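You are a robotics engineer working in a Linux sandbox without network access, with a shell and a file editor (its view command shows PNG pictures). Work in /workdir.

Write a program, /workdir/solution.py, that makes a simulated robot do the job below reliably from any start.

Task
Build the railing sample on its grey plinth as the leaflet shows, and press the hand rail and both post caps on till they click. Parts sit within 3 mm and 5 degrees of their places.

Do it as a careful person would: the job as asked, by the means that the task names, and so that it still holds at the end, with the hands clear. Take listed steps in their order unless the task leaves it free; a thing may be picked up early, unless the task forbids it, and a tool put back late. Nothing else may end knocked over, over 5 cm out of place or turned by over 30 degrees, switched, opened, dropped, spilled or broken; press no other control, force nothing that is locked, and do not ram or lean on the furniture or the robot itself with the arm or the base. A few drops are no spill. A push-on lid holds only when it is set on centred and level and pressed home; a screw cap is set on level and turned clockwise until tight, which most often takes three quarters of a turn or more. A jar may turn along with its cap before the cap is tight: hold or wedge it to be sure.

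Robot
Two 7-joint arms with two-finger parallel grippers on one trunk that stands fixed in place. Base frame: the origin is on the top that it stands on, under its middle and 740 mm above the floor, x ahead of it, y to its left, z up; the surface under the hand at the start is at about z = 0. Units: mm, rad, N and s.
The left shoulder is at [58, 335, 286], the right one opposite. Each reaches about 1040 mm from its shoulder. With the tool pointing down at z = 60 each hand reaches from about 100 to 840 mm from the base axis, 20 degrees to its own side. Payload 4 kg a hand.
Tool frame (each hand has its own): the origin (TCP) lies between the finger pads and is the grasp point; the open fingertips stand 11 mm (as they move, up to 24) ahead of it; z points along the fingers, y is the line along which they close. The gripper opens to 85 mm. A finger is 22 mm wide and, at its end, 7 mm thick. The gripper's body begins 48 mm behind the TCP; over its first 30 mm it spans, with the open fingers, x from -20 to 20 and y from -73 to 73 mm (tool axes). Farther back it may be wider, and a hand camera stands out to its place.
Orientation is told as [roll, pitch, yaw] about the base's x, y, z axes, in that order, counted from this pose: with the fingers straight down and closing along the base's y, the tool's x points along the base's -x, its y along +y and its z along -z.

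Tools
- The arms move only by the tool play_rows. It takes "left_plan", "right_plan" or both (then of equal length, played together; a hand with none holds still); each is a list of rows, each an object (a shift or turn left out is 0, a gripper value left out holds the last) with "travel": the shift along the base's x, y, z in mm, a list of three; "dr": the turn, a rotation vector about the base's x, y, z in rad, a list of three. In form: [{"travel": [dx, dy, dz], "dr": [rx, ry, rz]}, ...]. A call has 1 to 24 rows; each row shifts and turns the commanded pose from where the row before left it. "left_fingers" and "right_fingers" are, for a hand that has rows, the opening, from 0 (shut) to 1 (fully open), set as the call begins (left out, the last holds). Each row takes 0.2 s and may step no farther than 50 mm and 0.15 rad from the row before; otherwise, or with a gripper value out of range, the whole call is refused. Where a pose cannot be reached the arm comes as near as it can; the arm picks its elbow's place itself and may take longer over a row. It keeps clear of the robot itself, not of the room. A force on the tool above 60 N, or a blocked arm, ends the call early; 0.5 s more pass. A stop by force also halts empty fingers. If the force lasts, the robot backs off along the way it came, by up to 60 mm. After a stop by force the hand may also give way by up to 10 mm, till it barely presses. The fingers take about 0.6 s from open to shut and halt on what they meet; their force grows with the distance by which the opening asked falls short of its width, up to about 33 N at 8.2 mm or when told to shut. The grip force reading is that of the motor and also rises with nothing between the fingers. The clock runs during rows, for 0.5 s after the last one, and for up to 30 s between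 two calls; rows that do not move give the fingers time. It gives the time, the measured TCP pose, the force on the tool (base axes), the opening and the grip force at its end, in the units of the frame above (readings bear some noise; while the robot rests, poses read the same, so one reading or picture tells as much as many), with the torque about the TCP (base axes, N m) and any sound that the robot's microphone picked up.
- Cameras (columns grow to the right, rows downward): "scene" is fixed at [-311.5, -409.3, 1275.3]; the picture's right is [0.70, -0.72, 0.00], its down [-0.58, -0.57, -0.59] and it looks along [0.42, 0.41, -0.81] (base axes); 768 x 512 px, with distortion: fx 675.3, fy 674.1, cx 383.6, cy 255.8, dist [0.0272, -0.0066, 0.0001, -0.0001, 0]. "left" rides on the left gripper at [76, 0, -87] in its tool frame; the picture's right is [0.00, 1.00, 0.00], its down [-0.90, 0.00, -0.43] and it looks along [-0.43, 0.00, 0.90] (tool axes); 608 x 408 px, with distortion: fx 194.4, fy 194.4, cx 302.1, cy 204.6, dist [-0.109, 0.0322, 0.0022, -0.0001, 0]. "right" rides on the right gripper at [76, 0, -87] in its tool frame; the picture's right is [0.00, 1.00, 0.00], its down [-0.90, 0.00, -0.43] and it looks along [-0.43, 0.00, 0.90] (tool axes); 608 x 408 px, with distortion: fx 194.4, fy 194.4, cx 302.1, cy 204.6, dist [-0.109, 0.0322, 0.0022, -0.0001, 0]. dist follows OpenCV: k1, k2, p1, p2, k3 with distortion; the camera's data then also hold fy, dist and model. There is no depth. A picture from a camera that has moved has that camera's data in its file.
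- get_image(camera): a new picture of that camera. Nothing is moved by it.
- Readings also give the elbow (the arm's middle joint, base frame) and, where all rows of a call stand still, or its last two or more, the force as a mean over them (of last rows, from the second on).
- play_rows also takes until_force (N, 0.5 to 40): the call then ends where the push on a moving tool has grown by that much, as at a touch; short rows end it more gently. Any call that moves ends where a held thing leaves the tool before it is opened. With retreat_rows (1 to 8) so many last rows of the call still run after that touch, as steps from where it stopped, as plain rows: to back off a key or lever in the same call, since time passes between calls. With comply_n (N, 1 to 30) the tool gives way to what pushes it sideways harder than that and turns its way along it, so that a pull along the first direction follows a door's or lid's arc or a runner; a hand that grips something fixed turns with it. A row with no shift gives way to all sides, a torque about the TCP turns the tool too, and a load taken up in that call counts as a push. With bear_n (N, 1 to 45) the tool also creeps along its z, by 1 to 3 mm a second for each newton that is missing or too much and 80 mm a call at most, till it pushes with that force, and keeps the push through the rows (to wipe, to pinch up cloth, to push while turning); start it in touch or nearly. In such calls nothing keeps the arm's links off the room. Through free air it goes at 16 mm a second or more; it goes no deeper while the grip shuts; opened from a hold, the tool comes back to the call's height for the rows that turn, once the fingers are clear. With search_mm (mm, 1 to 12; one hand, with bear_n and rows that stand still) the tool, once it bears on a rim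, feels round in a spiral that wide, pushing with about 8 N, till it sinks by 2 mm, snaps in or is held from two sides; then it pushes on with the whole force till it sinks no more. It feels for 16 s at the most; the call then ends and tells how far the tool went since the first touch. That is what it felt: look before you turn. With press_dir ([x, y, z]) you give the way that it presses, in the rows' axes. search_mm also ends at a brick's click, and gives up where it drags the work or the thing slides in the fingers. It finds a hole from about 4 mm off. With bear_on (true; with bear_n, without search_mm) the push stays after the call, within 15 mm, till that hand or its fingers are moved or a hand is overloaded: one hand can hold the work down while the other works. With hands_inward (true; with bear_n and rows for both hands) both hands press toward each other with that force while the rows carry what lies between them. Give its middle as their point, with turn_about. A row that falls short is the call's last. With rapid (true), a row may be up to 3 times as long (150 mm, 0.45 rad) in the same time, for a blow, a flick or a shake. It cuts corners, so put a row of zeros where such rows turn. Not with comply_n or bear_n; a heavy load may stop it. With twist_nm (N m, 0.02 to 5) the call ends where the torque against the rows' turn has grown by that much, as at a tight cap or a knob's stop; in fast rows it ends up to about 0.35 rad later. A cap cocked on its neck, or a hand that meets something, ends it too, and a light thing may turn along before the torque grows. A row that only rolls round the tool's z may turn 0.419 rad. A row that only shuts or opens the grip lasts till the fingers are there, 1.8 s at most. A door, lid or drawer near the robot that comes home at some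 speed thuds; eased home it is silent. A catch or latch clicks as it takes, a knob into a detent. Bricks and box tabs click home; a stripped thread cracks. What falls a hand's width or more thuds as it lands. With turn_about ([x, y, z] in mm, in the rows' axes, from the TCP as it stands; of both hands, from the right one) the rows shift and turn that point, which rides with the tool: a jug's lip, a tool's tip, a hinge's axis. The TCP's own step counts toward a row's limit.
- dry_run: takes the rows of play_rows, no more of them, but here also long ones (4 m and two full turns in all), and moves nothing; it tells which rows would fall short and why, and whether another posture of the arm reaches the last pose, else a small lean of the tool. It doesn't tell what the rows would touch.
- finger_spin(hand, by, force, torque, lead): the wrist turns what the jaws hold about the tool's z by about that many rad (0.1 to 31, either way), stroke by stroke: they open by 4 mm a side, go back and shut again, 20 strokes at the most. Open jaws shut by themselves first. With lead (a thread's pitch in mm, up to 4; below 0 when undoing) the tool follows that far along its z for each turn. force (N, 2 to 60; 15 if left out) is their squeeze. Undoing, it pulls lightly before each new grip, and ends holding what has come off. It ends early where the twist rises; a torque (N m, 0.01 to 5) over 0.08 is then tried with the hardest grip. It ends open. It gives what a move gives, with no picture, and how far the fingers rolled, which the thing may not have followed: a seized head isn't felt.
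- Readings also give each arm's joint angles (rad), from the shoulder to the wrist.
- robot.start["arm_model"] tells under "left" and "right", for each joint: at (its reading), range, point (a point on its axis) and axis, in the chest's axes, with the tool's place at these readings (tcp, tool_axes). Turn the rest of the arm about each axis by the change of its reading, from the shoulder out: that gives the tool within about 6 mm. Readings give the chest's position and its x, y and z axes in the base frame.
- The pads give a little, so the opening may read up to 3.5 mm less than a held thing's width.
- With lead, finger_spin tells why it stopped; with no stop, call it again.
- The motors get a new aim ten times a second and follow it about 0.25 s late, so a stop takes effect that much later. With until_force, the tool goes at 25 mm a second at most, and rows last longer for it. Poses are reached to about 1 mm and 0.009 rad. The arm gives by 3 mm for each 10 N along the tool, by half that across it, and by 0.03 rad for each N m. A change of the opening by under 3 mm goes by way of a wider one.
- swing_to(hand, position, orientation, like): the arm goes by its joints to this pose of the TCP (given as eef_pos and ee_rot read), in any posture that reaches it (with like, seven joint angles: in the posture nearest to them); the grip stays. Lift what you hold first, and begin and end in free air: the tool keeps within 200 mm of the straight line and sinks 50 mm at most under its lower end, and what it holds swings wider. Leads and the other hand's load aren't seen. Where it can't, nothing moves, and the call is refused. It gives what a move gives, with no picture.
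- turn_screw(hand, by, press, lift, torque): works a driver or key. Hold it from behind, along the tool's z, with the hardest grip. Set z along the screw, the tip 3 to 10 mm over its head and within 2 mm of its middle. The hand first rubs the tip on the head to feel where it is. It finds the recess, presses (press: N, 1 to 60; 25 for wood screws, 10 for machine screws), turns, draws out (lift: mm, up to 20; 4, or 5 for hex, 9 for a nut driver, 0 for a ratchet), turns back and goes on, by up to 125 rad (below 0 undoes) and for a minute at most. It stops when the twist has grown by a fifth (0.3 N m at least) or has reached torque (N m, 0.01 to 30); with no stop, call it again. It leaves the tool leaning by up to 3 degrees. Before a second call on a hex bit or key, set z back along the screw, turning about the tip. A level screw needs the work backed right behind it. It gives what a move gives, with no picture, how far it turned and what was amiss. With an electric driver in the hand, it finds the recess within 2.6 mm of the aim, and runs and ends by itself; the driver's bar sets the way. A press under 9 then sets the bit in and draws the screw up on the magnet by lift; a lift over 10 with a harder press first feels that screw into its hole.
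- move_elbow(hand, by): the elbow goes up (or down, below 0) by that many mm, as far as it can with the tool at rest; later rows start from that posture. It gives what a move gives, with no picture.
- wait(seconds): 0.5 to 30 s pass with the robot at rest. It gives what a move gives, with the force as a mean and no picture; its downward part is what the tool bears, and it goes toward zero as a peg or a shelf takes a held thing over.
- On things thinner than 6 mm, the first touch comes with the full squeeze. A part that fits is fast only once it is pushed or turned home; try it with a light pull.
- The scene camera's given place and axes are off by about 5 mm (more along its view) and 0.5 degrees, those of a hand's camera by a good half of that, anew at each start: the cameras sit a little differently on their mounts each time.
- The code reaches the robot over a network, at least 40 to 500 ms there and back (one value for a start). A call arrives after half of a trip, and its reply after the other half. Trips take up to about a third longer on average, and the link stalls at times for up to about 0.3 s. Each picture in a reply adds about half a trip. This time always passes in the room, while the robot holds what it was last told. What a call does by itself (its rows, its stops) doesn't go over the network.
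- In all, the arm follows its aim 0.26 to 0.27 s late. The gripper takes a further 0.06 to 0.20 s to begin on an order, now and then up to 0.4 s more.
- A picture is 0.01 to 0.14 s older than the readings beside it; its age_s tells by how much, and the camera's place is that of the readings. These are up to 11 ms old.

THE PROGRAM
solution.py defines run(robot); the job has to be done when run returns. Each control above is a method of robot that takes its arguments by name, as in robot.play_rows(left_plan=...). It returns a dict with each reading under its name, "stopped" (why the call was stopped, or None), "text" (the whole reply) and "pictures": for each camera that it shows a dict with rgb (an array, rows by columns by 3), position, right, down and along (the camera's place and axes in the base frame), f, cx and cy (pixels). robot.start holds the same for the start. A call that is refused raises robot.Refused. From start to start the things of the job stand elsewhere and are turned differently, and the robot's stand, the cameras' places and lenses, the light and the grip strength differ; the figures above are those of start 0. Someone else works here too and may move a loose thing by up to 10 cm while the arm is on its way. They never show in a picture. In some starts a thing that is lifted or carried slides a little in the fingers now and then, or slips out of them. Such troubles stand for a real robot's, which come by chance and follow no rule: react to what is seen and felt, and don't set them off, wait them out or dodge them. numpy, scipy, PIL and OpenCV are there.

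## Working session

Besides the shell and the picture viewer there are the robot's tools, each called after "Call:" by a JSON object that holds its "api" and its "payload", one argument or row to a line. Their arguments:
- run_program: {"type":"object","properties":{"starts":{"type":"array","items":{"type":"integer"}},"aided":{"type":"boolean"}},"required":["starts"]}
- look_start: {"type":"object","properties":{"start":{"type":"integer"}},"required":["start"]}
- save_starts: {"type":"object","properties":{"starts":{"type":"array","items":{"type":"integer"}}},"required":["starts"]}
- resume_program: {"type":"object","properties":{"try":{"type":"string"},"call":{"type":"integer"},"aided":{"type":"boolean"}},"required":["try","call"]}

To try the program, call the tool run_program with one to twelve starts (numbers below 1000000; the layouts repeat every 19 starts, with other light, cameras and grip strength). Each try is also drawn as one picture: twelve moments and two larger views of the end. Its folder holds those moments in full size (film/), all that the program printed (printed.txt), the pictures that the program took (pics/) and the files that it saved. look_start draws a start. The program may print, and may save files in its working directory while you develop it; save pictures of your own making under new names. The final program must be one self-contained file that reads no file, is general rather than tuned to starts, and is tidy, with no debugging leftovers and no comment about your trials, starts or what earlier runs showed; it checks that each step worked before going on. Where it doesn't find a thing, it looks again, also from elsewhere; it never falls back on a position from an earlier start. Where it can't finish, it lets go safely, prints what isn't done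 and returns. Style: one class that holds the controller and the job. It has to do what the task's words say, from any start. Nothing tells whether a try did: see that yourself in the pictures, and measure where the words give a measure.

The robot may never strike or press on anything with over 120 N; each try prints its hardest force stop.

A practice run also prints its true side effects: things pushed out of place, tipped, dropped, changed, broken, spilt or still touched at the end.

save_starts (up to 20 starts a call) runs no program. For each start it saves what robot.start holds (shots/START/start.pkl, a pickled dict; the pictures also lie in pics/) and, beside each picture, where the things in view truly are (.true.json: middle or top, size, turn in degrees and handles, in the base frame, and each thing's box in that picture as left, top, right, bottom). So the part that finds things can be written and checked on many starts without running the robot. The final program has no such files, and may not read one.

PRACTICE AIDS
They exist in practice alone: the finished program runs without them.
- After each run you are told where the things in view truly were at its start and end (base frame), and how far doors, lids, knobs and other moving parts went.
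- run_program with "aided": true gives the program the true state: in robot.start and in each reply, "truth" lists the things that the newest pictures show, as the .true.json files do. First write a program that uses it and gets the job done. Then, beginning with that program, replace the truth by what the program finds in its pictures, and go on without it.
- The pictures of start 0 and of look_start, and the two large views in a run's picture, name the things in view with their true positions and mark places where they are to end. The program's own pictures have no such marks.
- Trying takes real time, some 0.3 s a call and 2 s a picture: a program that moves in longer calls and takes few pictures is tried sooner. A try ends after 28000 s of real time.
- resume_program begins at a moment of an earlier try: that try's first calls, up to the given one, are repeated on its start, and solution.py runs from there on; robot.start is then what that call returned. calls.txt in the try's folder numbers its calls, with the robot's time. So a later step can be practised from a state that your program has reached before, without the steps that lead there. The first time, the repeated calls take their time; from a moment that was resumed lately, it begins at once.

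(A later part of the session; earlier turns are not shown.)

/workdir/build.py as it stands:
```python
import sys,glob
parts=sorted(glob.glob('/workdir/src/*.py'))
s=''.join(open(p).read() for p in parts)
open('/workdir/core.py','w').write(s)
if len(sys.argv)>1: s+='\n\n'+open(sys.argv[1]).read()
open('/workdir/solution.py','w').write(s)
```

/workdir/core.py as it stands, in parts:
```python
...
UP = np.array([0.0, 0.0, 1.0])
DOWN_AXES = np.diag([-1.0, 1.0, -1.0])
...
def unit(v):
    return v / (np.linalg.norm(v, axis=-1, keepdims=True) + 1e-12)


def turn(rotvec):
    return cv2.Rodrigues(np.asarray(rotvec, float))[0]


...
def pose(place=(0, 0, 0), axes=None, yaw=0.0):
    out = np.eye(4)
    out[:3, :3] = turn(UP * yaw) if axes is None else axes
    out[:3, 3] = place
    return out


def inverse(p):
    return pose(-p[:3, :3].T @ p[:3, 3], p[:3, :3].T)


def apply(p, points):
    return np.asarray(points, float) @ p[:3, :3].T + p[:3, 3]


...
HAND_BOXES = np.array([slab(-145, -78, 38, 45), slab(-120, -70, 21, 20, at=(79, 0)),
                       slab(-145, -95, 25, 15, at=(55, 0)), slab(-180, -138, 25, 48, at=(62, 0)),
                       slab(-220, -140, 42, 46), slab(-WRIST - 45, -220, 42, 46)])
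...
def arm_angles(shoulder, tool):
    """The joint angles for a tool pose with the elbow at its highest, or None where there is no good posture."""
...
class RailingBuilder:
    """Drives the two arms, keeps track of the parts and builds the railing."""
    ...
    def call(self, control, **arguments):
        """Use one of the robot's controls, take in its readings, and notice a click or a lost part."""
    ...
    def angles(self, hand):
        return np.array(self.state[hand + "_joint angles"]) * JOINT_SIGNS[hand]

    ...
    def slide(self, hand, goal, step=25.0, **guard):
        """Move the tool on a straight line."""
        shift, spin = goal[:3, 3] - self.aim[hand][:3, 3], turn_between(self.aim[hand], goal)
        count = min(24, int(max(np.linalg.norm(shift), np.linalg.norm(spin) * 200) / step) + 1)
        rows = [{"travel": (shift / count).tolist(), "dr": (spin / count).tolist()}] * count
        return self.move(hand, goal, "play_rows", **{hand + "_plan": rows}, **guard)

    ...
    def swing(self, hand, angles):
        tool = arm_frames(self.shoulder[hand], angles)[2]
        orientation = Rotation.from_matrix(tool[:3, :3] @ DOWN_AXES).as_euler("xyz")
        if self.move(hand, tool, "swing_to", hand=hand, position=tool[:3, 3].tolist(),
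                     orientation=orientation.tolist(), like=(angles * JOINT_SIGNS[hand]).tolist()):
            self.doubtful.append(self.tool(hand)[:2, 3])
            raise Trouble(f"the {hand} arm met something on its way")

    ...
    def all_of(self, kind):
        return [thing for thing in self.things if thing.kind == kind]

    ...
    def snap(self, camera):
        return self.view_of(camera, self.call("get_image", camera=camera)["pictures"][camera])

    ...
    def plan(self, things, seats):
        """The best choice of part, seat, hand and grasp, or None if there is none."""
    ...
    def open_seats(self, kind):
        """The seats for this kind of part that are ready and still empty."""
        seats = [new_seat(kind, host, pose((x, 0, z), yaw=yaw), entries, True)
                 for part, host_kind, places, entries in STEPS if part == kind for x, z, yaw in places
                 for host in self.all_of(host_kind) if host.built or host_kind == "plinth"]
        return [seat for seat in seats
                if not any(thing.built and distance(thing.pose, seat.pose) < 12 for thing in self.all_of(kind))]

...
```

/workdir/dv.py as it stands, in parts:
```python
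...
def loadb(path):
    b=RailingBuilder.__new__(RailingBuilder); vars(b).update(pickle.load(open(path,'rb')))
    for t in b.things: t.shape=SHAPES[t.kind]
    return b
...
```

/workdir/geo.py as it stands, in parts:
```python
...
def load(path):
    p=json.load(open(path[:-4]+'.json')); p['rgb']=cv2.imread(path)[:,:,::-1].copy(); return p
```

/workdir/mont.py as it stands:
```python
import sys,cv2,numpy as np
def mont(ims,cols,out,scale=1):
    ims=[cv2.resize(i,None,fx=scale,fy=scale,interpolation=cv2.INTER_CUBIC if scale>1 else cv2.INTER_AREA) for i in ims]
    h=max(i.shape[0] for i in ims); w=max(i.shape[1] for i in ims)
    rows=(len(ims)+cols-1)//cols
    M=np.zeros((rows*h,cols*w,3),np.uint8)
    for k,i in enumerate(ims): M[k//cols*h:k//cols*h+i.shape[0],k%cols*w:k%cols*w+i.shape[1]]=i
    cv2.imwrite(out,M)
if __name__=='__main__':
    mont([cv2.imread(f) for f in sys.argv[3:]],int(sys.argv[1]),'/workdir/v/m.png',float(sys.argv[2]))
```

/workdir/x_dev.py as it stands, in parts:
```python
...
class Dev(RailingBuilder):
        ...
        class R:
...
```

Call:
{"api": "run_program", "payload": {
  "starts": [0,2,7,10]
}}

```text
start 0: the program ran to its end; ended at 757 s after 242 calls; force stops 3, the hardest at 70 N; side effects: none; picture: runs/015_start0/film.png
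truly, at the start (base frame, mm): post skirt middle [182.0, 308.0, 9.0], turned 42.0 degrees; post sleeve middle [165.0, 90.0, 95.0], turned 176.0 degrees; foot block middle [115.0, 452.0, 12.0], turned 115.0 degrees; amber post light middle [69.0, -123.0, 21.0], turned 148.0 degrees; post skirt middle [473.0, 229.0, 9.0], turned -13.0 degrees; post sleeve middle [358.0, -250.0, 95.0], turned -148.0 degrees; foot block middle [121.0, 147.0, 12.0], turned 117.0 degrees; amber post light middle [22.0, 100.0, 21.0], turned 137.0 degrees; thick bottom rail middle [330.0, 470.0, 14.0], turned 2.0 degrees; silver top rail middle [342.0, 552.0, 9.0], turned 0.0 degrees; black baluster middle [215.0, -47.0, 71.0], turned -103.0 degrees; black baluster middle [251.0, -55.0, 71.0], turned -103.0 degrees; black baluster middle [286.0, -63.0, 71.0], turned -103.0 degrees; black baluster middle [321.0, -71.0, 71.0], turned -103.0 degrees; black baluster middle [356.0, -79.0, 71.0], turned -103.0 degrees; black baluster middle [391.0, -88.0, 71.0], turned -103.0 degrees
truly, at the end (base frame, mm): post skirt middle [337.0, 370.0, 37.0], turned 0.0 degrees; post sleeve middle [166.0, 92.0, 95.0], turned 177.0 degrees; foot block middle [337.0, 165.0, 40.0], turned 0.0 degrees; amber post light middle [69.0, -123.0, 21.0], turned 148.0 degrees; post skirt middle [336.0, 71.0, 37.0], turned -90.0 degrees; post sleeve middle [358.0, -250.0, 95.0], turned -148.0 degrees; foot block middle [121.0, 147.0, 12.0], turned 117.0 degrees; amber post light middle [22.0, 100.0, 21.0], turned 137.0 degrees; thick bottom rail middle [330.0, 470.0, 14.0], turned 2.0 degrees; silver top rail middle [342.0, 552.0, 9.0], turned 0.0 degrees; black baluster middle [215.0, -47.0, 71.0], turned -103.0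 degrees; black baluster middle [251.0, -55.0, 71.0], turned -103.0 degrees; black baluster middle [286.0, -63.0, 71.0], turned -103.0 degrees; black baluster middle [321.0, -71.0, 71.0], turned -103.0 degrees; black baluster middle [356.0, -79.0, 71.0], turned -103.0 degrees; black baluster middle [391.0, -88.0, 71.0], turned -103.0 degrees
Trying again: the skirt did not stay where it was set.
Trying again: the left arm was held up on its way.
Trying again: the right arm was held up on its way.
Trying again: the right arm was held up on its way.
Trying again: the right arm was held up on its way.
Trying again: no grasp suits the block.
Trying again: no grasp suits the block.
ERR no grasp suits the block
built 3 cpu 167

start 2: the program ran to its end; ended at 803 s after 406 calls; force stops 0; side effects: none; picture: runs/015_start2/film.png
truly, at the start (base frame, mm): post skirt middle [238.0, 204.0, 9.0], turned -97.0 degrees; post sleeve middle [86.0, -205.0, 95.0], turned -108.0 degrees; foot block middle [223.0, -14.0, 12.0], turned 117.0 degrees; amber post light middle [507.0, -166.0, 21.0], turned -79.0 degrees; post skirt middle [274.0, -130.0, 9.0], turned 51.0 degrees; post sleeve middle [603.0, -109.0, 95.0], turned -96.0 degrees; foot block middle [196.0, 138.0, 12.0], turned -6.0 degrees; amber post light middle [258.0, 85.0, 21.0], turned 96.0 degrees; thick bottom rail middle [392.0, 336.0, 14.0], turned 4.0 degrees; silver top rail middle [407.0, 388.0, 9.0], turned 0.0 degrees; black baluster middle [235.0, -286.0, 71.0], turned -96.0 degrees; black baluster middle [271.0, -290.0, 71.0], turned -96.0 degrees; black baluster middle [306.0, -293.0, 71.0], turned -96.0 degrees; black baluster middle [342.0, -297.0, 71.0], turned -96.0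 degrees; black baluster middle [378.0, -300.0, 71.0], turned -96.0 degrees; black baluster middle [414.0, -304.0, 71.0], turned -96.0 degrees
truly, at the end (base frame, mm): post skirt middle [387.0, -80.0, 37.0], turned -180.0 degrees; post sleeve middle [387.0, -73.0, 127.0], turned 90.0 degrees; amber post light middle [507.0, -166.0, 21.0], turned -79.0 degrees; post skirt middle [387.0, 220.0, 37.0], turned 90.0 degrees; post sleeve middle [387.0, 214.0, 127.0], turned -90.0 degrees; foot block middle [386.0, 15.0, 40.0], turned 90.0 degrees; amber post light middle [258.0, 85.0, 21.0], turned 96.0 degrees; thick bottom rail middle [386.0, 69.0, 65.0], turned -90.0 degrees; silver top rail middle [407.0, 388.0, 9.0], turned 0.0 degrees; black baluster middle [386.0, 100.0, 120.0], turned -28.0 degrees; black baluster middle [386.0, 131.0, 120.0], turned -32.0 degrees; black baluster middle [302.0, 89.0, 7.0], turned -8.0 degrees; black baluster middle [386.0, 69.0, 120.0], turned -97.0 degrees; black baluster middle [386.0, 38.0, 120.0], turned -91.0 degrees; black baluster middle [386.0, 7.0, 120.0], turned -62.0 degrees; black baluster middle [386.0, -24.0, 120.0], turned -51.0 degrees
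Trying again: the baluster slipped out of the fingers.
Trying again: no baluster is to be found.
Trying again: no baluster is to be found.
Trying again: no baluster is to be found.
Trying again: no baluster is to be found.
Trying again: no baluster is to be found.
ERR no baluster is to be found
built 13 cpu 109

start 7: the program ran to its end; ended at 953 s after 503 calls; force stops 0; side effects: rail hand is still touched; picture: runs/015_start7/film.png
truly, at the start (base frame, mm): post skirt middle [258.0, 113.0, 9.0], turned -80.0 degrees; post sleeve middle [607.0, -251.0, 95.0], turned 164.0 degrees; foot block middle [517.0, -133.0, 12.0], turned -71.0 degrees; amber post light middle [241.0, -70.0, 21.0], turned 180.0 degrees; post skirt middle [503.0, -22.0, 9.0], turned -21.0 degrees; post sleeve middle [635.0, -392.0, 95.0], turned -21.0 degrees; foot block middle [256.0, -225.0, 12.0], turned -118.0 degrees; amber post light middle [186.0, -215.0, 21.0], turned -168.0 degrees; thick bottom rail middle [383.0, 220.0, 14.0], turned 8.0 degrees; silver top rail middle [390.0, 323.0, 9.0], turned 0.0 degrees; black baluster middle [267.0, -379.0, 71.0], turned -88.0 degrees; black baluster middle [303.0, -377.0, 71.0], turned -88.0 degrees; black baluster middle [339.0, -376.0, 71.0], turned -88.0 degrees; black baluster middle [375.0, -374.0, 71.0], turned -88.0 degrees; black baluster middle [411.0, -373.0, 71.0], turned -88.0 degrees; black baluster middle [447.0, -371.0, 71.0], turned -88.0 degrees
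truly, at the end (base frame, mm): post skirt middle [387.0, -180.0, 37.0], turned 180.0 degrees; post sleeve middle [387.0, 114.0, 127.0], turned -90.0 degrees; amber post light middle [241.0, -70.0, 21.0], turned 180.0 degrees; post skirt middle [387.0, 120.0, 37.0], turned 0.0 degrees; post sleeve middle [387.0, -173.0, 127.0], turned 90.0 degrees; amber post light middle [186.0, -215.0, 21.0], turned -168.0 degrees; thick bottom rail middle [387.0, -30.0, 66.0], turned -90.0 degrees; silver top rail middle [387.0, -28.0, 220.0], turned -90.0 degrees; black baluster middle [387.0, 62.0, 120.0], turned -3.0 degrees; black baluster middle [387.0, 31.0, 120.0], turned -7.0 degrees; black baluster middle [387.0, 0.0, 120.0], turned 5.0 degrees; black baluster middle [387.0, -31.0, 120.0], turned 4.0 degrees; black baluster middle [387.0, -61.0, 120.0], turned -37.0 degrees; black baluster middle [387.0, -93.0, 120.0], turned -22.0 degrees; black baluster middle [387.0, -124.0, 120.0], turned -28.0 degrees; post cap middle [151.0, -86.0, 13.0], turned -88.0 degrees
Trying again: the plinth is not where it was.
Trying again: the plinth is not where it was.
Trying again: the plinth is not where it was.
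Trying again: the plinth is not where it was.
Trying again: there is no room to put the hand rail down.
Trying again: there is no room to put the hand rail down.
ERR there is no room to put the hand rail down
built 15 cpu 113

start 10: the program ran to its end; ended at 796 s after 423 calls; force stops 0; side effects: none; picture: runs/015_start10/film.png
truly, at the start (base frame, mm): post skirt middle [130.0, 246.0, 9.0], turned -72.0 degrees; post sleeve middle [495.0, 227.0, 95.0], turned 122.0 degrees; foot block middle [187.0, 164.0, 12.0], turned 46.0 degrees; amber post light middle [301.0, -337.0, 21.0], turned -18.0 degrees; post skirt middle [480.0, -94.0, 9.0], turned -66.0 degrees; post sleeve middle [616.0, 80.0, 95.0], turned -42.0 degrees; foot block middle [214.0, -131.0, 12.0], turned 74.0 degrees; amber post light middle [227.0, 41.0, 21.0], turned 159.0 degrees; thick bottom rail middle [407.0, 425.0, 14.0], turned 0.0 degrees; silver top rail middle [333.0, 523.0, 9.0], turned -14.0 degrees; black baluster middle [382.0, -186.0, 71.0], turned -121.0 degrees; black baluster middle [413.0, -204.0, 71.0], turned -121.0 degrees; black baluster middle [444.0, -223.0, 71.0], turned -121.0 degrees; black baluster middle [475.0, -241.0, 71.0], turned -121.0 degrees; black baluster middle [506.0, -259.0, 71.0], turned -121.0 degrees; black baluster middle [537.0, -278.0, 71.0], turned -121.0 degrees
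truly, at the end (base frame, mm): post skirt middle [387.0, 320.0, 37.0], turned -90.0 degrees; post sleeve middle [388.0, 27.0, 127.0], turned 90.0 degrees; foot block middle [387.0, 225.0, 40.0], turned 0.0 degrees; amber post light middle [301.0, -337.0, 21.0], turned -18.0 degrees; post skirt middle [387.0, 20.0, 37.0], turned -1.0 degrees; post sleeve middle [388.0, 314.0, 127.0], turned -90.0 degrees; foot block middle [387.0, 115.0, 40.0], turned 90.0 degrees; amber post light middle [227.0, 41.0, 21.0], turned 159.0 degrees; thick bottom rail middle [388.0, 170.0, 65.0], turned -90.0 degrees; silver top rail middle [333.0, 523.0, 9.0], turned -14.0 degrees; black baluster middle [469.0, 198.0, 25.0], turned 88.0 degrees; black baluster middle [388.0, 77.0, 120.0], turned 17.0 degrees; black baluster middle [388.0, 139.0, 120.0], turned -90.0 degrees; black baluster middle [388.0, 170.0, 120.0], turned -80.0 degrees; black baluster middle [388.0, 201.0, 120.0], turned -89.0 degrees; black baluster middle [388.0, 232.0, 120.0], turned -86.0 degrees
Trying again: the left arm was held up on its way.
Trying again: the baluster slipped out of the fingers.
Trying again: no baluster is to be found.
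Trying again: no baluster is to be found.
Trying again: no baluster is to be found.
Trying again: no baluster is to be found.
ERR no baluster is to be found
built 13 cpu 107
```

```bash
cd /workdir && for s in 0 2 7 10; do echo == $s; grep -E "INSERT|TROUBLE|PROBE|SLID|LOOK|FOUND|SWINGCARRY|MISSING|REFUSED" runs/015_start$s/log.txt | cut -c1-200; done
```

```text
== 0
MISSING ['sleeve']
MISSING []
SLID #62 skirt (-1.1 -1.1 -0.6)(0.2 -0.4 -0.3)
INSERT #69 skirt True (-0.5 -0.1 -0.4)(0.1 -0.3 -0.1) clicks 0
TROUBLE #72 the skirt did not stay where it was set at (333.7 91.4 117.1)
LOOK #73 [[337.0, 69.0]]
MISSING []
FOUND [('skirt', '(336.1 68.3 27.9)', '(-0.0 0.0 1.0)')]
INSERT #102 skirt True (0.8 1.0 -0.1)(-0.1 -0.2 0.1) clicks 0
INSERT #126 skirt True (0.9 -0.5 0.3)(0.1 -0.1 -0.0) clicks 0
TROUBLE #140 the left arm was held up on its way at (134.8 371.2 74.1)
INSERT #147 block True (0.6 1.6 -0.2)(0.0 0.1 -0.1) clicks 0
LOOK #151 [[135.0, 371.0]]
MISSING []
FOUND []
TROUBLE #166 the right arm was held up on its way at (123.9 156.9 103.5)
LOOK #167 [[124.0, 157.0]]
MISSING []
FOUND []
PROBE #197 block at 9.9 True (1.3 0.0 -0.0)(0.0 0.0 0.0)
INSERT #199 block True (-0.9 0.8 -0.0)(0.0 0.1 0.1) clicks 0
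TROUBLE #208 the right arm was held up on its way at (125.6 156.2 103.6)
LOOK #209 [[126.0, 156.0]]
MISSING []
FOUND []
TROUBLE #228 the right arm was held up on its way at (126.5 155.7 104.0)
LOOK #229 [[126.0, 156.0]]
MISSING []
FOUND []
== 2
MISSING []
INSERT #43 skirt True (0.4 -0.8 -0.2)(-0.0 0.1 0.1) clicks 0
INSERT #70 skirt True (-0.2 -0.5 -0.1)(-0.0 -0.1 0.2) clicks 0
INSERT #92 block True (-0.5 0.1 0.4)(0.1 0.1 0.1) clicks 0
INSERT #113 block True (0.0 0.1 0.2)(-0.1 0.1 -0.0) clicks 0
PROBE #139 sleeve at 14.6 True (1.3 0.0 -0.0)(0.0 0.0 0.0)
INSERT #141 sleeve True (-1.7 0.3 0.9)(0.0 0.3 0.2) clicks 0
PROBE #166 sleeve at 14.1 True (1.3 0.0 0.0)(0.0 0.0 0.0)
INSERT #168 sleeve True (-1.5 -0.2 0.2)(0.1 0.4 0.1) clicks 0
INSERT #194 bottom rail True (-0.7 0.2 0.2)(0.0 0.3 -0.4) clicks 0
INSERT #220 baluster True (-0.0 0.0 -0.3)(0.1 0.1 -0.1) clicks 0
INSERT #241 baluster True (0.8 -0.3 -0.3)(0.0 -0.2 -0.1) clicks 0
INSERT #263 baluster True (1.1 -0.6 -0.1)(-0.0 -0.3 0.2) clicks 0
SLID #280 baluster (-0.1 0.1 -2.2)(-0.2 0.7 0.0)
INSERT #285 baluster True (1.1 0.2 -1.0)(0.0 -0.2 -0.0) clicks 0
TROUBLE #305 the baluster slipped out of the fingers at (306.5 45.7 187.8)
LOOK #306 [[307.0, 48.0]]
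MISSING ['baluster']
MISSING ['baluster']
MISSING ['baluster']
FOUND []
SLID #370 baluster (-0.2 0.3 -1.8)(-1.0 -0.3 0.0)
INSERT #374 baluster True (0.5 -0.3 -2.5)(-0.2 -0.4 -0.0) clicks 0
SLID #390 baluster (-2.5 0.1 -0.6)(-0.1 0.5 -0.0)
PROBE #396 baluster at 20.5 True (-1.3 -0.0 -0.0)(-0.0 0.0 0.0)
INSERT #398 baluster True (1.2 0.1 -1.6)(-0.0 -0.2 0.0) clicks 0
== 7
MISSING []
INSERT #45 skirt True (0.4 -0.1 0.3)(-0.1 0.2 -0.1) clicks 0
INSERT #65 skirt True (0.2 -0.2 0.6)(-0.1 -0.1 0.0) clicks 0
INSERT #86 block True (-0.1 -0.5 0.2)(-0.0 -0.1 0.3) clicks 0
INSERT #106 block True (0.5 0.2 0.0)(-0.0 -0.2 0.1) clicks 0
INSERT #132 sleeve True (-0.6 2.3 -0.2)(0.3 0.0 -0.3) clicks 0
INSERT #154 sleeve True (-0.2 -1.4 -0.2)(-0.3 0.2 0.1) clicks 0
INSERT #183 bottom rail True (0.2 -0.5 -0.5)(0.1 -0.0 -0.1) clicks 0
SLID #199 baluster (2.5 0.2 -1.4)(-0.0 -1.6 0.0)
INSERT #202 baluster True (-0.1 -0.0 -2.1)(-0.1 -0.3 -0.1) clicks 0
SLID #220 baluster (4.2 -0.2 -1.0)(-0.2 -2.4 0.0)
INSERT #223 baluster True (0.9 -0.2 -2.0)(0.1 0.0 0.1) clicks 0
SLID #239 baluster (4.5 0.1 -2.9)(-0.2 -3.2 -0.0)
INSERT #243 baluster True (0.6 -0.6 -3.4)(0.0 -0.1 0.0) clicks 0
INSERT #268 baluster True (1.2 -0.9 -1.3)(0.0 -0.1 -0.1) clicks 0
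INSERT #294 baluster True (0.5 -0.0 -0.9)(-0.1 -0.0 0.1) clicks 0
SLID #313 baluster (2.1 -0.3 -1.1)(-0.3 -1.0 -0.0)
INSERT #318 baluster True (0.9 0.3 -2.1)(0.2 0.1 0.0) clicks 0
SLID #335 baluster (1.1 0.1 -1.8)(-0.3 -0.9 0.0)
INSERT #339 baluster True (1.4 0.4 -3.0)(-0.0 -0.2 0.0) clicks 0
INSERT #364 top rail True (0.7 -0.3 -1.0)(-0.0 0.1 -0.1) clicks 0
SWINGCARRY hand rail
TROUBLE #382 the plinth is not where it was at (387.0 -34.2 257.1)
INSERT #389 hand rail True (0.6 -0.9 -0.1)(-0.1 -0.1 0.2) clicks 0
LOOK #393 [[386.0, -30.0]]
MISSING []
FOUND []
TROUBLE #414 the plinth is not where it was at (388.3 -30.2 255.7)
INSERT #422 hand rail True (-1.1 -0.3 -0.1)(-0.0 0.2 0.2) clicks 0
LOOK #426 [[386.0, -30.0]]
MISSING []
FOUND []
TROUBLE #448 the plinth is not where it was at (388.2 -29.2 253.6)
INSERT #456 hand rail True (-0.5 -0.7 0.0)(-0.2 0.5 0.2) clicks 0
LOOK #460 [[386.0, -30.0]]
MISSING []
FOUND []
INSERT #490 hand rail False (-2.5 0.1 -7.9)(-0.0 0.4 -0.1) clicks 0
SLID #492 hand rail (0.1 -0.3 11.2)(0.1 -0.3 0.1)
INSERT #501 hand rail False (-2.2 -0.6 -7.6)(-0.7 0.2 -0.1) clicks 0
SLID #503 hand rail (3.3 0.1 10.6)(-0.1 0.1 -0.0)
TROUBLE #503 the plinth is not where it was at (387.3 -4.0 224.9)
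== 10
MISSING []
INSERT #46 skirt True (0.9 -0.1 0.4)(-0.0 -0.1 -0.2) clicks 0
INSERT #74 skirt True (0.0 0.2 -0.1)(-0.1 0.0 -0.1) clicks 0
INSERT #96 block True (0.4 -0.4 0.3)(0.0 0.0 -0.1) clicks 0
PROBE #117 block at 9.0 True (1.3 0.0 0.0)(0.0 0.0 0.0)
INSERT #119 block True (-0.7 -0.2 0.7)(-0.1 0.1 0.1) clicks 0
INSERT #143 sleeve True (0.1 0.2 0.9)(0.0 -0.1 -0.0) clicks 0
PROBE #183 sleeve at 14.2 True (2.6 0.0 -0.0)(0.0 0.0 0.0)
PROBE #190 sleeve at 8.4 True (0.0 1.3 -0.0)(0.0 0.0 0.0)
INSERT #192 sleeve True (-1.3 0.0 0.8)(0.3 -0.1 0.0) clicks 0
SLID #209 bottom rail (0.0 0.1 -2.8)(-0.1 -0.7 0.1)
INSERT #216 bottom rail True (0.7 -0.3 1.5)(0.1 -0.5 -0.0) clicks 0
SLID #232 baluster (-2.0 0.3 0.9)(0.2 0.1 -0.0)
TROUBLE #233 the left arm was held up on its way at (388.1 78.4 217.5)
LOOK #236 [[388.0, 78.0], [484.0, 77.0]]
MISSING ['baluster']
MISSING ['baluster']
MISSING ['baluster']
FOUND []
SLID #300 baluster (-2.1 -0.1 -0.9)(-0.0 1.2 -0.0)
INSERT #305 baluster True (0.6 -0.3 -0.9)(-0.5 -0.2 -0.1) clicks 0
INSERT #329 baluster True (1.3 -0.1 -0.1)(-0.1 -0.2 0.2) clicks 0
INSERT #350 baluster True (-0.4 0.2 -0.6)(-0.1 0.0 -0.4) clicks 0
INSERT #373 baluster True (0.9 0.5 0.0)(0.1 -0.2 -0.2) clicks 0
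INSERT #397 baluster True (1.0 -0.0 0.1)(-0.3 -0.3 -0.2) clicks 0
INSERT #416 baluster True (0.3 -0.2 0.3)(0.0 0.0 0.1) clicks 0
```

```bash
cd /workdir && sed -n '/#56 /,/#73 /p' runs/015_start0/log.txt | cut -c1-200; echo ...; sed -n '/PICK #130/,/LOOK #151/p' runs/015_start0/log.txt | cut -c1-220; echo ...; sed -n '/FOUND \[\]/,/LOOK #167/p' runs/015_start0/log.txt | head -14| cut -c1-220
```

```text
  #56 239s  r uf=5 d=(0.0 0.0 -18.0) > (451.5 235.5 27.8) F(0.3 1.0 -0.4) w 72.1 
  #57 242s  r fingers=0 > (451.4 235.8 28.5) F(-0.2 0.1 -0.7) w 55.9 
  #58 fit skirt (-0.5 0.7 0.8)(-0.2 -0.0 0.3) sup 0.90 gaps 0.00 seen 116
  #59 244s  r uf=15 d=(0.0 0.0 14.0) > (450.5 235.5 42.4) F(0.6 0.1 -0.8) w 55.9 
  #60 250s  r d=(-33.5 -134.2 118.1) > (415.5 100.5 160.4) F(-0.8 0.0 -0.4) w 55.9 
  #61 253s  r d=(-79.5 -8.6 13.3) > (337.5 93.3 173.2) F(0.3 -0.7 -0.8) w 55.9 
  #62 fit skirt (-1.5 -0.3 0.2)(0.0 -0.4 -0.0) sup 0.93 gaps 0.00 seen 122
SLID #62 skirt (-1.1 -1.1 -0.6)(0.2 -0.4 -0.3)
  #62 fit plinth (-0.0 -0.5 -0.0)(-0.0 0.0 -0.1) sup 0.92 gaps 0.00 seen 57
  #63 255s  r d=(-1.1 1.3 -12.6) > (337.0 94.3 160.8) F(-0.1 -0.3 -0.8) w 55.9 
  #64 256s  r d=(-1.3 -1.7 -0.9) > (335.5 92.8 160.5) F(-0.3 -0.1 -0.3) w 55.9 
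  #65 258s  r d=(0.2 -0.2 -0.6) > (335.0 92.3 159.5) F(0.0 -0.5 0.3) w 55.9 
  #66 260s  r uf=5 d=(0.7 0.3 -14.6) > (336.2 91.0 145.5) F(0.2 -0.5 0.3) w 55.9 
  #67 264s  r uf=5 d=(0.0 0.0 -79.0) > (334.5 91.0 67.2) F(0.6 -0.6 -0.3) w 55.9 
  #68 267s  r uf=5 d=(0.0 0.0 -15.0) > (336.0 92.0 56.6) F(0.0 -0.6 1.0) w 55.9 TOUCH
  #69 269s  r uf=10 d=(-0.3 0.6 -10.7) > (335.9 91.9 56.6) F(2.2 1.2 0.3) w 55.9 TOUCH
INSERT #69 skirt True (-0.5 -0.1 -0.4)(0.1 -0.3 -0.1) clicks 0
  #70 271s  r fingers=72 > (335.5 91.0 56.4) F(-0.2 0.0 0.6) w 72.1 
  #71 273s  r d=(-0.4 -0.9 59.8) > (333.7 91.4 117.1) F(0.0 0.6 -0.8) w 72.1 
  #72 fit skirt FAILED sup 0.00 gaps 0.00 seen 0
TROUBLE #72 the skirt did not stay where it was set at (333.7 91.4 117.1)
  #73 275s  r d=(-1.8 0.4 40.7) > (333.0 90.5 157.3) F(-0.7 0.0 -0.5) w 72.1 
...
...
FOUND []
PICK #160 block right (121.1 146.8 0.0) pitch 0.0 open 38 38 to (336.8 164.4 27.8) cost 5.0 cpu 80
  #161 478s sw l  > (145.1 638.8 400.0) F(0.4 1.3 -0.3) w 37.9 
  #162 479s  r fingers=38 > (145.6 -637.9 399.6) F(0.7 0.0 -0.5) w 38.1 
  #163 489s sw r  > (443.1 -446.4 400.3) F(0.5 0.1 0.5) w 38.1 
  #164 494s sw r  > (110.6 66.9 400.1) F(-0.2 -0.2 -0.3) w 38.1 
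  #165 498s sw r  > (121.7 146.9 140.6) F(-0.2 -0.2 0.0) w 38.1 
  #166 500s  r d=(-0.0 0.0 -80.0) > (123.9 156.9 103.5) F(-0.6 0.2 -0.5) w 38.1 the force on the tool passed its limit at 69 N (the readings are from after the stop); the
TROUBLE #166 the right arm was held up on its way at (123.9 156.9 103.5)
  #167 502s  r d=(0.0 0.0 40.0) > (123.8 157.9 143.7) F(0.4 -0.6 0.3) w 38.1 
LOOK #167 [[124.0, 157.0]]
FOUND []
PICK #178 block left (150.5 339.9 0.0) pitch -0.6 open 38 38 to (336.8 164.4 27.8) cost 6.0 cpu 89
  #179 531s  l fingers=38 > (87.0 165.5 290.4) F(0.2 0.0 -0.7) w 37.9 
```

```bash
cd /workdir && sed -n '/#364 /,/#393 /p' runs/015_start7/log.txt | cut -c1-200; echo ...; sed -n '/#476 /,$p' runs/015_start7/log.txt | cut -c1-200 | head -50
```

```text
  #364 716s  l uf=10 d=(-0.4 -0.9 -10.0) > (387.5 -29.2 193.4) F(-0.2 -0.6 1.3) w 27.8 TOUCH
INSERT #364 top rail True (0.7 -0.3 -1.0)(-0.0 0.1 -0.1) clicks 0
  #365 717s  l fingers=44 > (387.6 -27.6 193.2) F(1.0 0.3 -0.8) w 44.0 
  #366 719s  l d=(0.1 1.6 59.8) > (387.1 -27.0 254.3) F(-0.1 0.0 0.1) w 44.3 
  #367 fit top rail (-0.3 0.2 0.7)(-0.1 -0.3 -0.0) sup 0.84 gaps 0.00 seen 145
PICK #367 hand rail left (295.6 403.0 -0.0) pitch -0.2 open 58 58 to (387.1 -30.0 172.8) cost 2.0 cpu 94
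  #368 720s  l fingers=58 > (387.2 -27.0 253.8) F(0.5 -0.3 -0.8) w 58.4 
  #369 723s sw l  > (298.9 403.7 360.1) F(-0.9 0.3 0.1) w 58.4 
  #370 728s  l d=(0.0 0.0 -240.0) > (298.8 402.6 120.6) F(0.3 0.2 -0.3) w 57.8 
  #371 fit hand rail (0.3 -0.5 -0.0)(0.0 -0.0 0.1) sup 0.94 gaps 0.00 seen 86
  #372 730s  l d=(-0.4 0.5 -70.0) > (297.4 403.9 51.1) F(1.1 -0.4 -0.3) w 57.8 
  #373 730s  l d=(1.2 -0.2 -0.6) > (298.8 403.8 50.2) F(-0.5 0.5 0.3) w 57.8 
  #374 731s  l d=(-0.2 -0.1 0.3) > (299.4 403.0 50.2) F(0.2 0.2 0.0) w 58.6 
  #375 733s  l uf=5 d=(-0.8 0.7 -20.8) > (299.2 403.9 30.1) F(0.4 0.6 0.0) w 58.2 
  #376 735s  l fingers=0 > (299.2 403.9 30.1) F(1.6 -0.3 1.8) w 42.2 
  #377 fit hand rail (0.1 0.2 -2.4)(-0.1 0.1 -0.3) sup 0.94 gaps 0.00 seen 64
  #378 737s  l uf=15 d=(0.0 0.0 14.0) > (298.7 403.6 43.9) F(0.3 -0.7 -1.5) w 42.2 
SWINGCARRY hand rail
  #379 742s  l d=(0.1 -0.1 255.5) > (299.1 404.2 298.8) F(-0.6 0.9 -0.7) w 42.2 
  #380 746s sw l  > (404.3 126.6 400.1) F(0.0 -0.6 -0.7) w 42.2 
  #381 748s sw l  > (387.0 -34.2 257.1) F(0.3 0.5 -1.6) w 42.2 
  #382 fit hand rail (0.0 0.0 -2.5)(-0.0 0.1 -0.3) sup 0.97 gaps 0.00 seen 64
  #382 fit plinth FAILED sup 0.00 gaps 0.00 seen 0
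TROUBLE #382 the plinth is not where it was at (387.0 -34.2 257.1)
  #383 754s  l d=(104.1 -48.5 -212.7) > (490.3 -80.5 43.2) F(-0.2 -0.1 -2.1) w 42.2 
  #384 756s  l d=(18.6 -61.5 3.9) > (510.2 -143.6 48.1) F(-0.2 0.5 -1.8) w 42.2 
  #385 fit hand rail (0.1 0.2 -3.0)(-0.1 0.2 -0.3) sup 0.96 gaps 0.00 seen 64
  #386 758s  l d=(0.0 0.0 -13.0) > (509.1 -144.9 35.0) F(-0.6 -1.0 -1.4) w 42.2 
  #387 759s  l d=(0.9 0.9 0.1) > (510.1 -143.5 35.9) F(-0.1 0.2 -0.8) w 42.2 
  #388 760s  l uf=5 d=(0.0 0.0 -11.0) > (510.6 -143.7 30.0) F(-0.6 -0.4 0.9) w 42.2 TOUCH
  #389 762s  l uf=10 d=(-0.6 -0.3 -10.9) > (510.9 -143.4 30.0) F(-0.9 0.9 1.1) w 42.2 TOUCH
INSERT #389 hand rail True (0.6 -0.9 -0.1)(-0.1 -0.1 0.2) clicks 0
  #390 763s  l fingers=58 > (510.9 -143.3 29.9) F(0.3 0.4 -0.6) w 58.5 
  #391 765s  l d=(0.0 0.1 59.9) > (511.0 -142.6 91.1) F(-0.5 0.7 0.0) w 58.5 
  #392 fit hand rail (2.6 0.3 -2.1)(-0.0 -0.3 -0.3) sup 0.91 gaps 0.00 seen 89
  #393 767s  l d=(0.1 0.7 41.2) > (511.4 -141.2 132.8) F(-0.6 0.8 -0.2) w 58.5 
...
  #476 897s  l fingers=0 > (511.4 -113.9 27.3) F(0.4 1.3 -0.6) w 42.1 
  #477 fit hand rail (0.2 -0.0 -2.5)(0.0 -0.3 -0.0) sup 0.94 gaps 0.00 seen 59
  #478 899s  l uf=15 d=(0.0 0.0 14.0) > (510.9 -114.2 41.6) F(0.2 0.1 -2.2) w 42.1 
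  #479 905s  l d=(-77.5 114.9 208.6) > (434.0 0.9 251.1) F(-0.5 -0.1 -1.4) w 42.1 
  #480 906s  l d=(-45.6 -3.5 3.8) > (388.1 -3.0 255.6) F(0.1 0.1 -0.4) w 42.1 
  #481 fit hand rail (0.2 -0.3 -2.5)(0.0 0.1 0.0) sup 0.89 gaps 0.00 seen 59
  #481 fit plinth (-0.1 -0.8 0.0)(0.0 0.0 0.3) sup 0.91 gaps 0.00 seen 25
  #481 fit top rail FAILED sup 0.00 gaps 0.00 seen 0
  #482 909s  l d=(0.7 -0.1 -13.0) > (388.3 -3.2 241.2) F(-0.3 0.2 -1.2) w 42.1 
  #483 910s  l d=(-0.3 -0.6 -0.1) > (387.7 -4.0 241.3) F(0.0 -0.7 -1.3) w 42.1 
  #484 911s  l d=(0.3 0.2 -0.2) > (388.4 -3.6 241.1) F(-0.2 0.3 -0.8) w 42.1 
  #485 913s  l uf=5 d=(-0.4 -0.2 -15.0) > (387.5 -3.9 226.5) F(0.4 -0.1 -0.6) w 42.1 
  #486 914s  l uf=5 d=(0.0 0.0 -7.0) > (387.4 -3.7 219.3) F(-0.4 0.2 -0.6) w 42.1 
  #487 917s  l uf=5 d=(0.0 0.0 -25.0) > (387.1 -3.8 203.3) F(0.1 0.4 0.9) w 42.1 TOUCH
  #488 919s  l uf=15 d=(0.9 -0.0 -16.7) > (387.3 -4.2 203.3) F(-0.2 -0.1 1.7) w 42.1 TOUCH
  #489 922s  l uf=25 d=(0.7 0.4 -21.7) > (387.1 -3.8 203.2) F(-0.3 -0.3 -0.8) w 42.1 TOUCH
  #490 927s  l uf=38 d=(0.9 -0.0 -28.1) > (387.9 -6.1 192.0) F(-6.1 2.9 30.0) w 42.1 
INSERT #490 hand rail False (-2.5 0.1 -7.9)(-0.0 0.4 -0.1) clicks 0
  #491 930s  l uf=8 d=(0.1 2.3 62.1) > (387.4 -2.7 236.1) F(0.8 -3.4 -3.1) w 42.1 
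  #492 fit hand rail (0.3 -0.4 8.6)(0.1 -0.6 0.0) sup 0.85 gaps 0.00 seen 49
SLID #492 hand rail (0.1 -0.3 11.2)(0.1 -0.3 0.1)
  #492 fit plinth (-1.4 0.2 0.0)(0.0 -0.0 0.0) sup 0.82 gaps 0.00 seen 19
  #492 fit top rail FAILED sup 0.00 gaps 0.00 seen 0
  #493 932s  l d=(0.1 -2.5 -6.3) > (388.5 -3.4 230.2) F(0.5 -0.7 -2.0) w 42.1 
  #494 934s  l d=(-1.0 -1.8 -0.4) > (386.8 -5.3 229.6) F(0.0 -0.2 -2.0) w 42.1 
  #495 934s  l d=(0.7 0.1 0.2) > (387.0 -5.3 229.6) F(-0.5 -0.2 -2.5) w 42.1 
  #496 937s  l uf=5 d=(0.0 0.0 -15.0) > (387.5 -4.5 214.5) F(0.4 -0.1 -1.9) w 42.1 
  #497 938s  l uf=5 d=(0.0 0.0 -7.0) > (386.6 -5.1 206.8) F(-0.7 0.1 -1.8) w 42.1 
  #498 941s  l uf=5 d=(0.0 0.0 -25.0) > (387.5 -5.5 192.0) F(-1.0 -0.7 -2.4) w 42.1 TOUCH
  #499 943s  l uf=15 d=(-0.0 0.3 -16.7) > (387.5 -5.9 192.0) F(0.2 -0.2 -0.8) w 42.1 TOUCH
  #500 945s  l uf=25 d=(-0.0 0.7 -21.7) > (387.3 -5.3 191.9) F(-0.7 0.0 -1.0) w 42.1 TOUCH
  #501 950s  l uf=38 d=(0.2 0.1 -28.1) > (387.9 -7.4 181.1) F(-4.9 3.7 28.0) w 41.6 
INSERT #501 hand rail False (-2.2 -0.6 -7.6)(-0.7 0.2 -0.1) clicks 0
  #502 953s  l uf=8 d=(-0.4 2.2 61.7) > (387.3 -4.0 224.9) F(0.5 -2.8 -2.0) w 41.6 
  #503 fit hand rail (3.5 0.0 8.0)(-0.0 -0.2 -0.1) sup 0.97 gaps 0.00 seen 44
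SLID #503 hand rail (3.3 0.1 10.6)(-0.1 0.1 -0.0)
  #503 fit plinth FAILED sup 0.86 gaps 0.00 seen 3
TROUBLE #503 the plinth is not where it was at (387.3 -4.0 224.9)
Traceback (most recent call last):
  File "solution.py", line 1707, in run
    try: b.build()
         ~~~~~~~^^
  File "solution.py", line 1621, in build
    self.recover()
    ~~~~~~~~~~~~^^
  File "solution.py", line 1598, in recover
    raise Trouble(f"there is no room to put the {self.held.kind} down")
<run_path>.Trouble: there is no room to put the hand rail down
```

View /workdir/runs/015_start7/film.png

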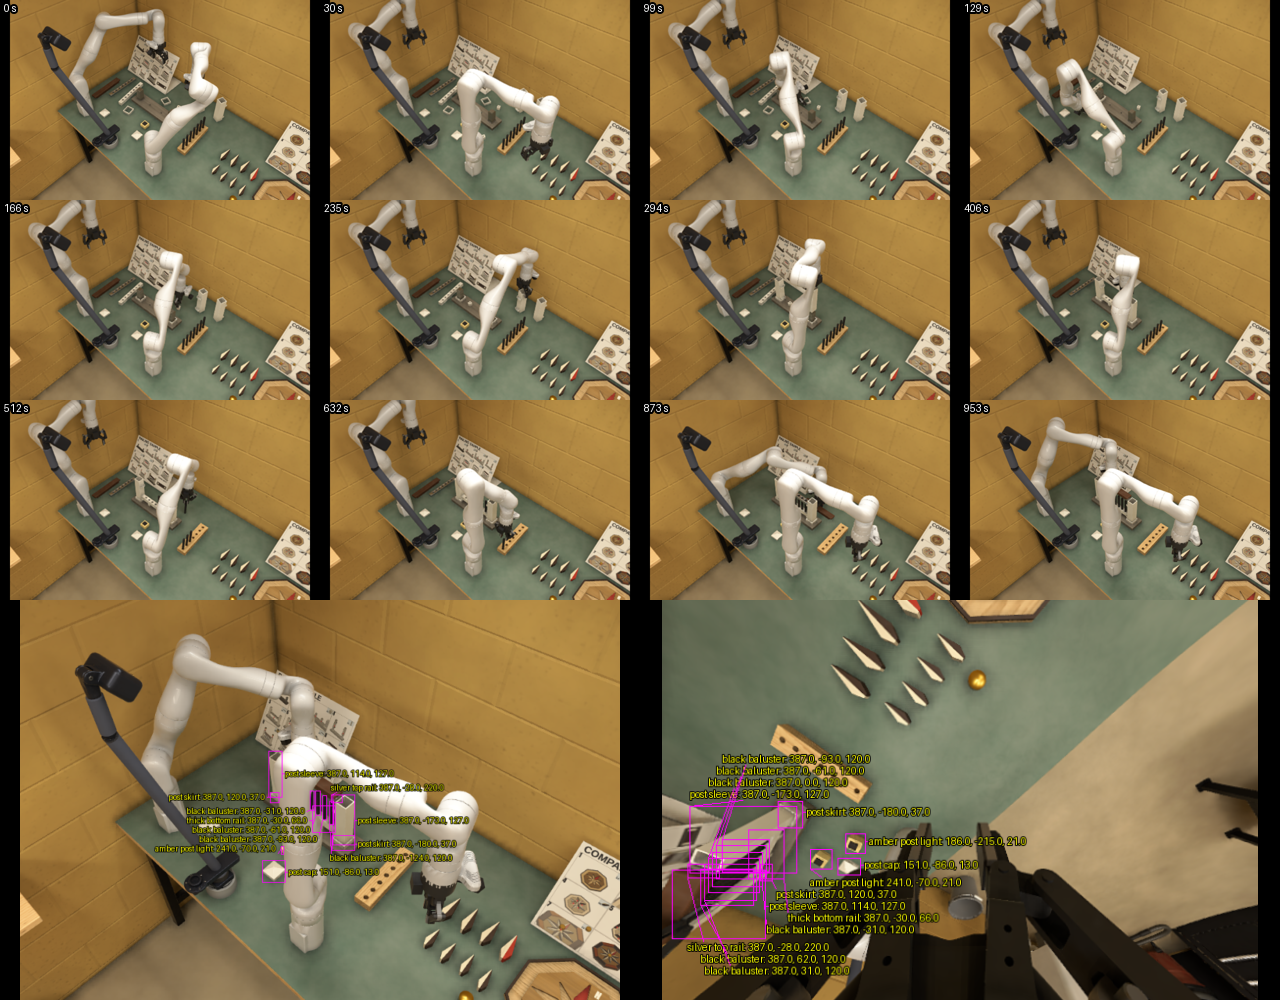

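```bash
cd /workdir && ls runs/015_start7 | head -20; ls runs/015_start7/pics | tail -8; grep -n -i -E "heard|click|snap|sound" runs/015_start7/calls.txt | head; sed -n '484,494p' runs/015_start7/calls.txt | cut -c1-300; python -c "
import pickle
s=pickle.load(open('shots/0/start.pkl','rb')); print([k for k in s])
"; grep -h -i -E "heard" runs/*/log.txt | cut -c1-250 | head
```

```text
calls.txt
film
film.png
fits.pkl
log.txt
look_401.pkl
look_434.pkl
look_468.pkl
pics
printed.txt
solution.py
state_109.pkl
state_135.pkl
state_157.pkl
state_186.pkl
state_205.pkl
state_226.pkl
state_246.pkl
state_25.pkl
state_271.pkl
525_left.json
525_left.png
529_left.json
529_left.png
541_left.json
541_left.png
552_left.json
552_left.png
484 910.7 s play_rows
485 913.0 s play_rows
486 914.0 s play_rows
487 916.9 s play_rows
488 919.1 s play_rows
489 922.2 s play_rows
490 926.6 s play_rows
491 929.9 s play_rows
492 930.0 s get_image
493 932.5 s play_rows
494 933.5 s play_rows
['stopped', 'text', 'clock', 'left_eef_pos', 'left_ee_rot', 'left_contact_force', 'left_ft_torque', 'left_width', 'left_grip_force', 'left_joint angles', 'left_elbow', 'right_eef_pos', 'right_ee_rot', 'right_contact_force', 'right_ft_torque', 'right_width', 'right_grip_force', 'right_joint angles', 'right_elbow', 'chest position', 'chest axes', 'pictures', 'arm_model']
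  #121 248s sw l  > (486.2 126.5 332.2) F(0.2 -1.3 1.7) w 0.0 the held thing left the tool; the commanded pose is now the measured one heard: thud
  #198 433s sw r  > (185.2 -125.7 400.0) F(0.2 0.8 0.3) w 0.0 the held thing left the tool; the commanded pose is now the measured one heard: thud
```

```bash
cd /workdir && sed -n '/#129 /,/LOOK #151/p' runs/015_start0/log.txt | cut -c1-260 | head -24; grep SURVEY runs/015_start0/log.txt
```

```text
  #129 fit skirt (0.1 0.0 0.8)(-0.3 -1.0 -0.0) sup 0.91 gaps 0.00 seen 79
PICK #129 block left (114.9 451.6 0.0) pitch -0.6 open 38 38 to (336.8 274.4 27.8) cost 4.8 cpu 77
  #130 402s  l fingers=38 > (337.6 349.7 113.7) F(0.6 0.4 0.4) w 38.1 
  #131 405s sw l  > (299.2 313.7 280.1) F(0.3 0.6 1.0) w 38.1 
  #132 408s sw l  > (123.7 455.5 83.4) F(0.8 0.0 -0.1) w 38.1 
  #133 410s  l d=(-0.0 -0.0 -20.0) > (124.4 456.0 63.3) F(0.7 0.9 0.4) w 38.1 
  #134 fit block (-0.6 1.0 -0.0)(0.0 0.0 0.6) sup 0.95 gaps 0.00 seen 44
  #135 412s  l d=(-0.7 -0.9 -6.0) > (124.0 455.4 56.3) F(0.5 0.5 0.2) w 38.1 
  #136 414s  l uf=5 d=(0.0 0.0 -22.8) > (122.7 455.0 33.5) F(0.0 0.3 0.5) w 38.1 
  #137 416s  l fingers=0 > (123.0 455.2 33.3) F(0.0 -0.5 -0.4) w 22.1 
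  #138 fit block (-0.1 1.1 0.3)(1.4 -0.1 -0.0) sup 0.95 gaps 0.00 seen 45
  #139 419s  l uf=15 d=(0.0 0.0 14.0) > (123.7 454.9 48.4) F(0.7 0.4 -0.4) w 22.1 
  #140 422s  l d=(116.1 -191.3 72.8) > (134.8 371.2 74.1) F(0.0 -0.1 -0.2) w 22.1 
TROUBLE #140 the left arm was held up on its way at (134.8 371.2 74.1)
  #141 426s  l d=(22.2 -38.2 -22.8) > (156.7 332.1 51.5) F(0.1 0.2 0.0) w 22.1 
  #142 fit block (-0.2 0.1 -0.0)(0.8 -0.1 -0.0) sup 0.88 gaps 0.00 seen 44
  #143 429s  l d=(0.0 0.0 -13.0) > (157.2 331.9 37.7) F(-0.1 -0.5 0.0) w 22.1 
  #144 430s  l d=(-0.2 1.1 0.6) > (157.6 332.3 38.1) F(0.4 0.3 -0.4) w 22.1 
  #145 431s  l d=(-0.6 0.7 0.2) > (156.3 333.1 38.3) F(-0.6 0.2 -0.3) w 22.1 
  #146 433s  l uf=5 d=(0.0 0.0 -11.0) > (156.4 334.8 33.1) F(0.8 0.1 0.5) w 22.1 TOUCH
  #147 435s  l uf=10 d=(0.6 -1.8 -10.8) > (156.4 334.6 33.1) F(0.3 0.2 -0.1) w 22.1 TOUCH
INSERT #147 block True (0.6 1.6 -0.2)(0.0 0.1 -0.1) clicks 0
  #148 436s  l fingers=38 > (156.7 334.3 33.1) F(-0.9 0.0 -0.7) w 37.9 
  #149 442s  l d=(0.3 -0.3 300.0) > (155.8 334.9 334.0) F(-0.1 -0.5 1.3) w 37.9 
SURVEY [('plinth', [336.7, 219.5], 90.0), ('leaflet', [572.3, 509.4], 0.0), ('hand rail', [340.8, 636.6], 11.9), ('bottom rail', [329.3, 469.4], 2.3), ('top rail', [341.4, 551.5], 0.0), ('rack', [321.7, -67.5], 166.8), ('light', [68.6, -123.9], 58.2), ('light', [21.5, 99.5], 47.1), ('skirt', [472.9, 229.1], 76.8), ('skirt', [181.5, 307.2], 42.3), ('cap', [227.7, 397.2], 82.8), ('cap', [23.9, 552.2], 41.5), ('block', [114.9, 451.6], 24.9), ('block', [121.1, 146.8], 27.4), ('sleeve', [171.4, 89.2], 176.2), ('sleeve', [364.2, -247.1], -147.7)] 27 cpu 68.408958774
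```

```bash
cd /workdir && cat > t12.py <<'EOF'
from dv import *
b=loadb('runs/015_start0/state_160.pkl')
things=[t for t in b.all_of('block') if not t.built]
p=b.plan(things,b.open_seats('block'))
tool=p.pick.tools[-1]; print(tool)
b2=loadb('runs/015_start0/state_167.pkl'); print(b2.tool('right'), b2.state['right_elbow'], b2.angles('right'))
for z in (103.5,90,80,60,33):
    t=tool.copy(); t[2,3]=z
    s=b.all_of('sleeve')[0]
    print(z,apply(inverse(t)@s.pose,[[x,y,190] for x in(-22,22) for y in (-22,22)]).round().tolist())
print(HAND_BOXES[:,:6])
EOF
python t12.py; ls runs/015_start0/film
```

```text
[[ -0.46   0.89  -0.   121.09]
 [  0.89   0.46  -0.   146.82]
 [  0.    -0.    -1.    32.32]
 [  0.     0.     0.     1.  ]]
[[ -0.46   0.89   0.05 123.8 ]
 [  0.89   0.46  -0.01 157.9 ]
 [ -0.03   0.04  -1.   143.7 ]
 [  0.     0.     0.     1.  ]] [82.6, -91.5, 634.2] [ 1.49  0.6  -0.04  1.59 -0.03  0.97 -0.57]
103.5 [[-67.0, 48.0, -87.0], [-105.0, 25.0, -87.0], [-44.0, 10.0, -87.0], [-82.0, -13.0, -87.0]]
90 [[-67.0, 48.0, -100.0], [-105.0, 25.0, -100.0], [-44.0, 10.0, -100.0], [-82.0, -13.0, -100.0]]
80 [[-67.0, 48.0, -110.0], [-105.0, 25.0, -110.0], [-44.0, 10.0, -110.0], [-82.0, -13.0, -110.0]]
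60 [[-67.0, 48.0, -130.0], [-105.0, 25.0, -130.0], [-44.0, 10.0, -130.0], [-82.0, -13.0, -130.0]]
33 [[-67.0, 48.0, -157.0], [-105.0, 25.0, -157.0], [-44.0, 10.0, -157.0], [-82.0, -13.0, -157.0]]
[[   0.      0.   -111.5    38.     45.     33.5 ]
 [  79.      0.    -95.     21.     20.     25.  ]
 [  55.      0.   -120.     25.     15.     25.  ]
 [  62.      0.   -159.     25.     48.     21.  ]
 [   0.      0.   -180.     42.     46.     40.  ]
 [   0.      0.   -287.25   42.     46.     67.25]]
00_0s.png
01_42s.png
02_61s.png
03_127s.png
04_164s.png
05_242s.png
06_285s.png
07_363s.png
08_427s.png
09_540s.png
10_638s.png
11_757s.png
```

```bash
cd /workdir && cat > x_t.py <<'EOF'
import pickle
def run(robot):
    b=RailingBuilder(robot)
    z=unit(np.array([0,0.9,-0.42])); x=unit(np.array([0,-0.42,-0.9])); R=np.c_[x,np.cross(z,x),z]
    out=[]
    for yaw in (0,-1.57,-3.14,-4.2):
        a=arm_angles(b.shoulder['left'],pose((420,330,330),turn(UP*yaw)@DOWN_AXES)); print(a)
        if a is None: continue
        b.swing('left',a)
        if not out:
            g=arm_angles(b.shoulder['right'],pose((420,220,520),R)); print(g)
            o=Rotation.from_matrix(R@DOWN_AXES).as_euler('xyz')
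            b.slide('right',pose((400,0,500),DOWN_AXES))
            b.call('swing_to',hand='right',position=[420,100,520],orientation=o.tolist()); b.aim['right']=b.tool('right')
            b.slide('right',pose((420,210,520),R))
        v=b.snap('right'); out.append((v,b.tool('left')))
    pickle.dump(out,open('hand.pkl','wb'))
    r=robot.dry_run(left_plan=[{'travel':[-150,0,-100]},{'travel':[-100,0,-100]},{'travel':[-100,0,-50]}]); print({k:v for k,v in r.items() if k!='pictures'})
    r=robot.dry_run(left_plan=[{'travel':[-10,0,-10]}]); print({k:v for k,v in r.items() if k!='pictures'})
EOF
python build.py x_t.py
```

```text
(no output)
```

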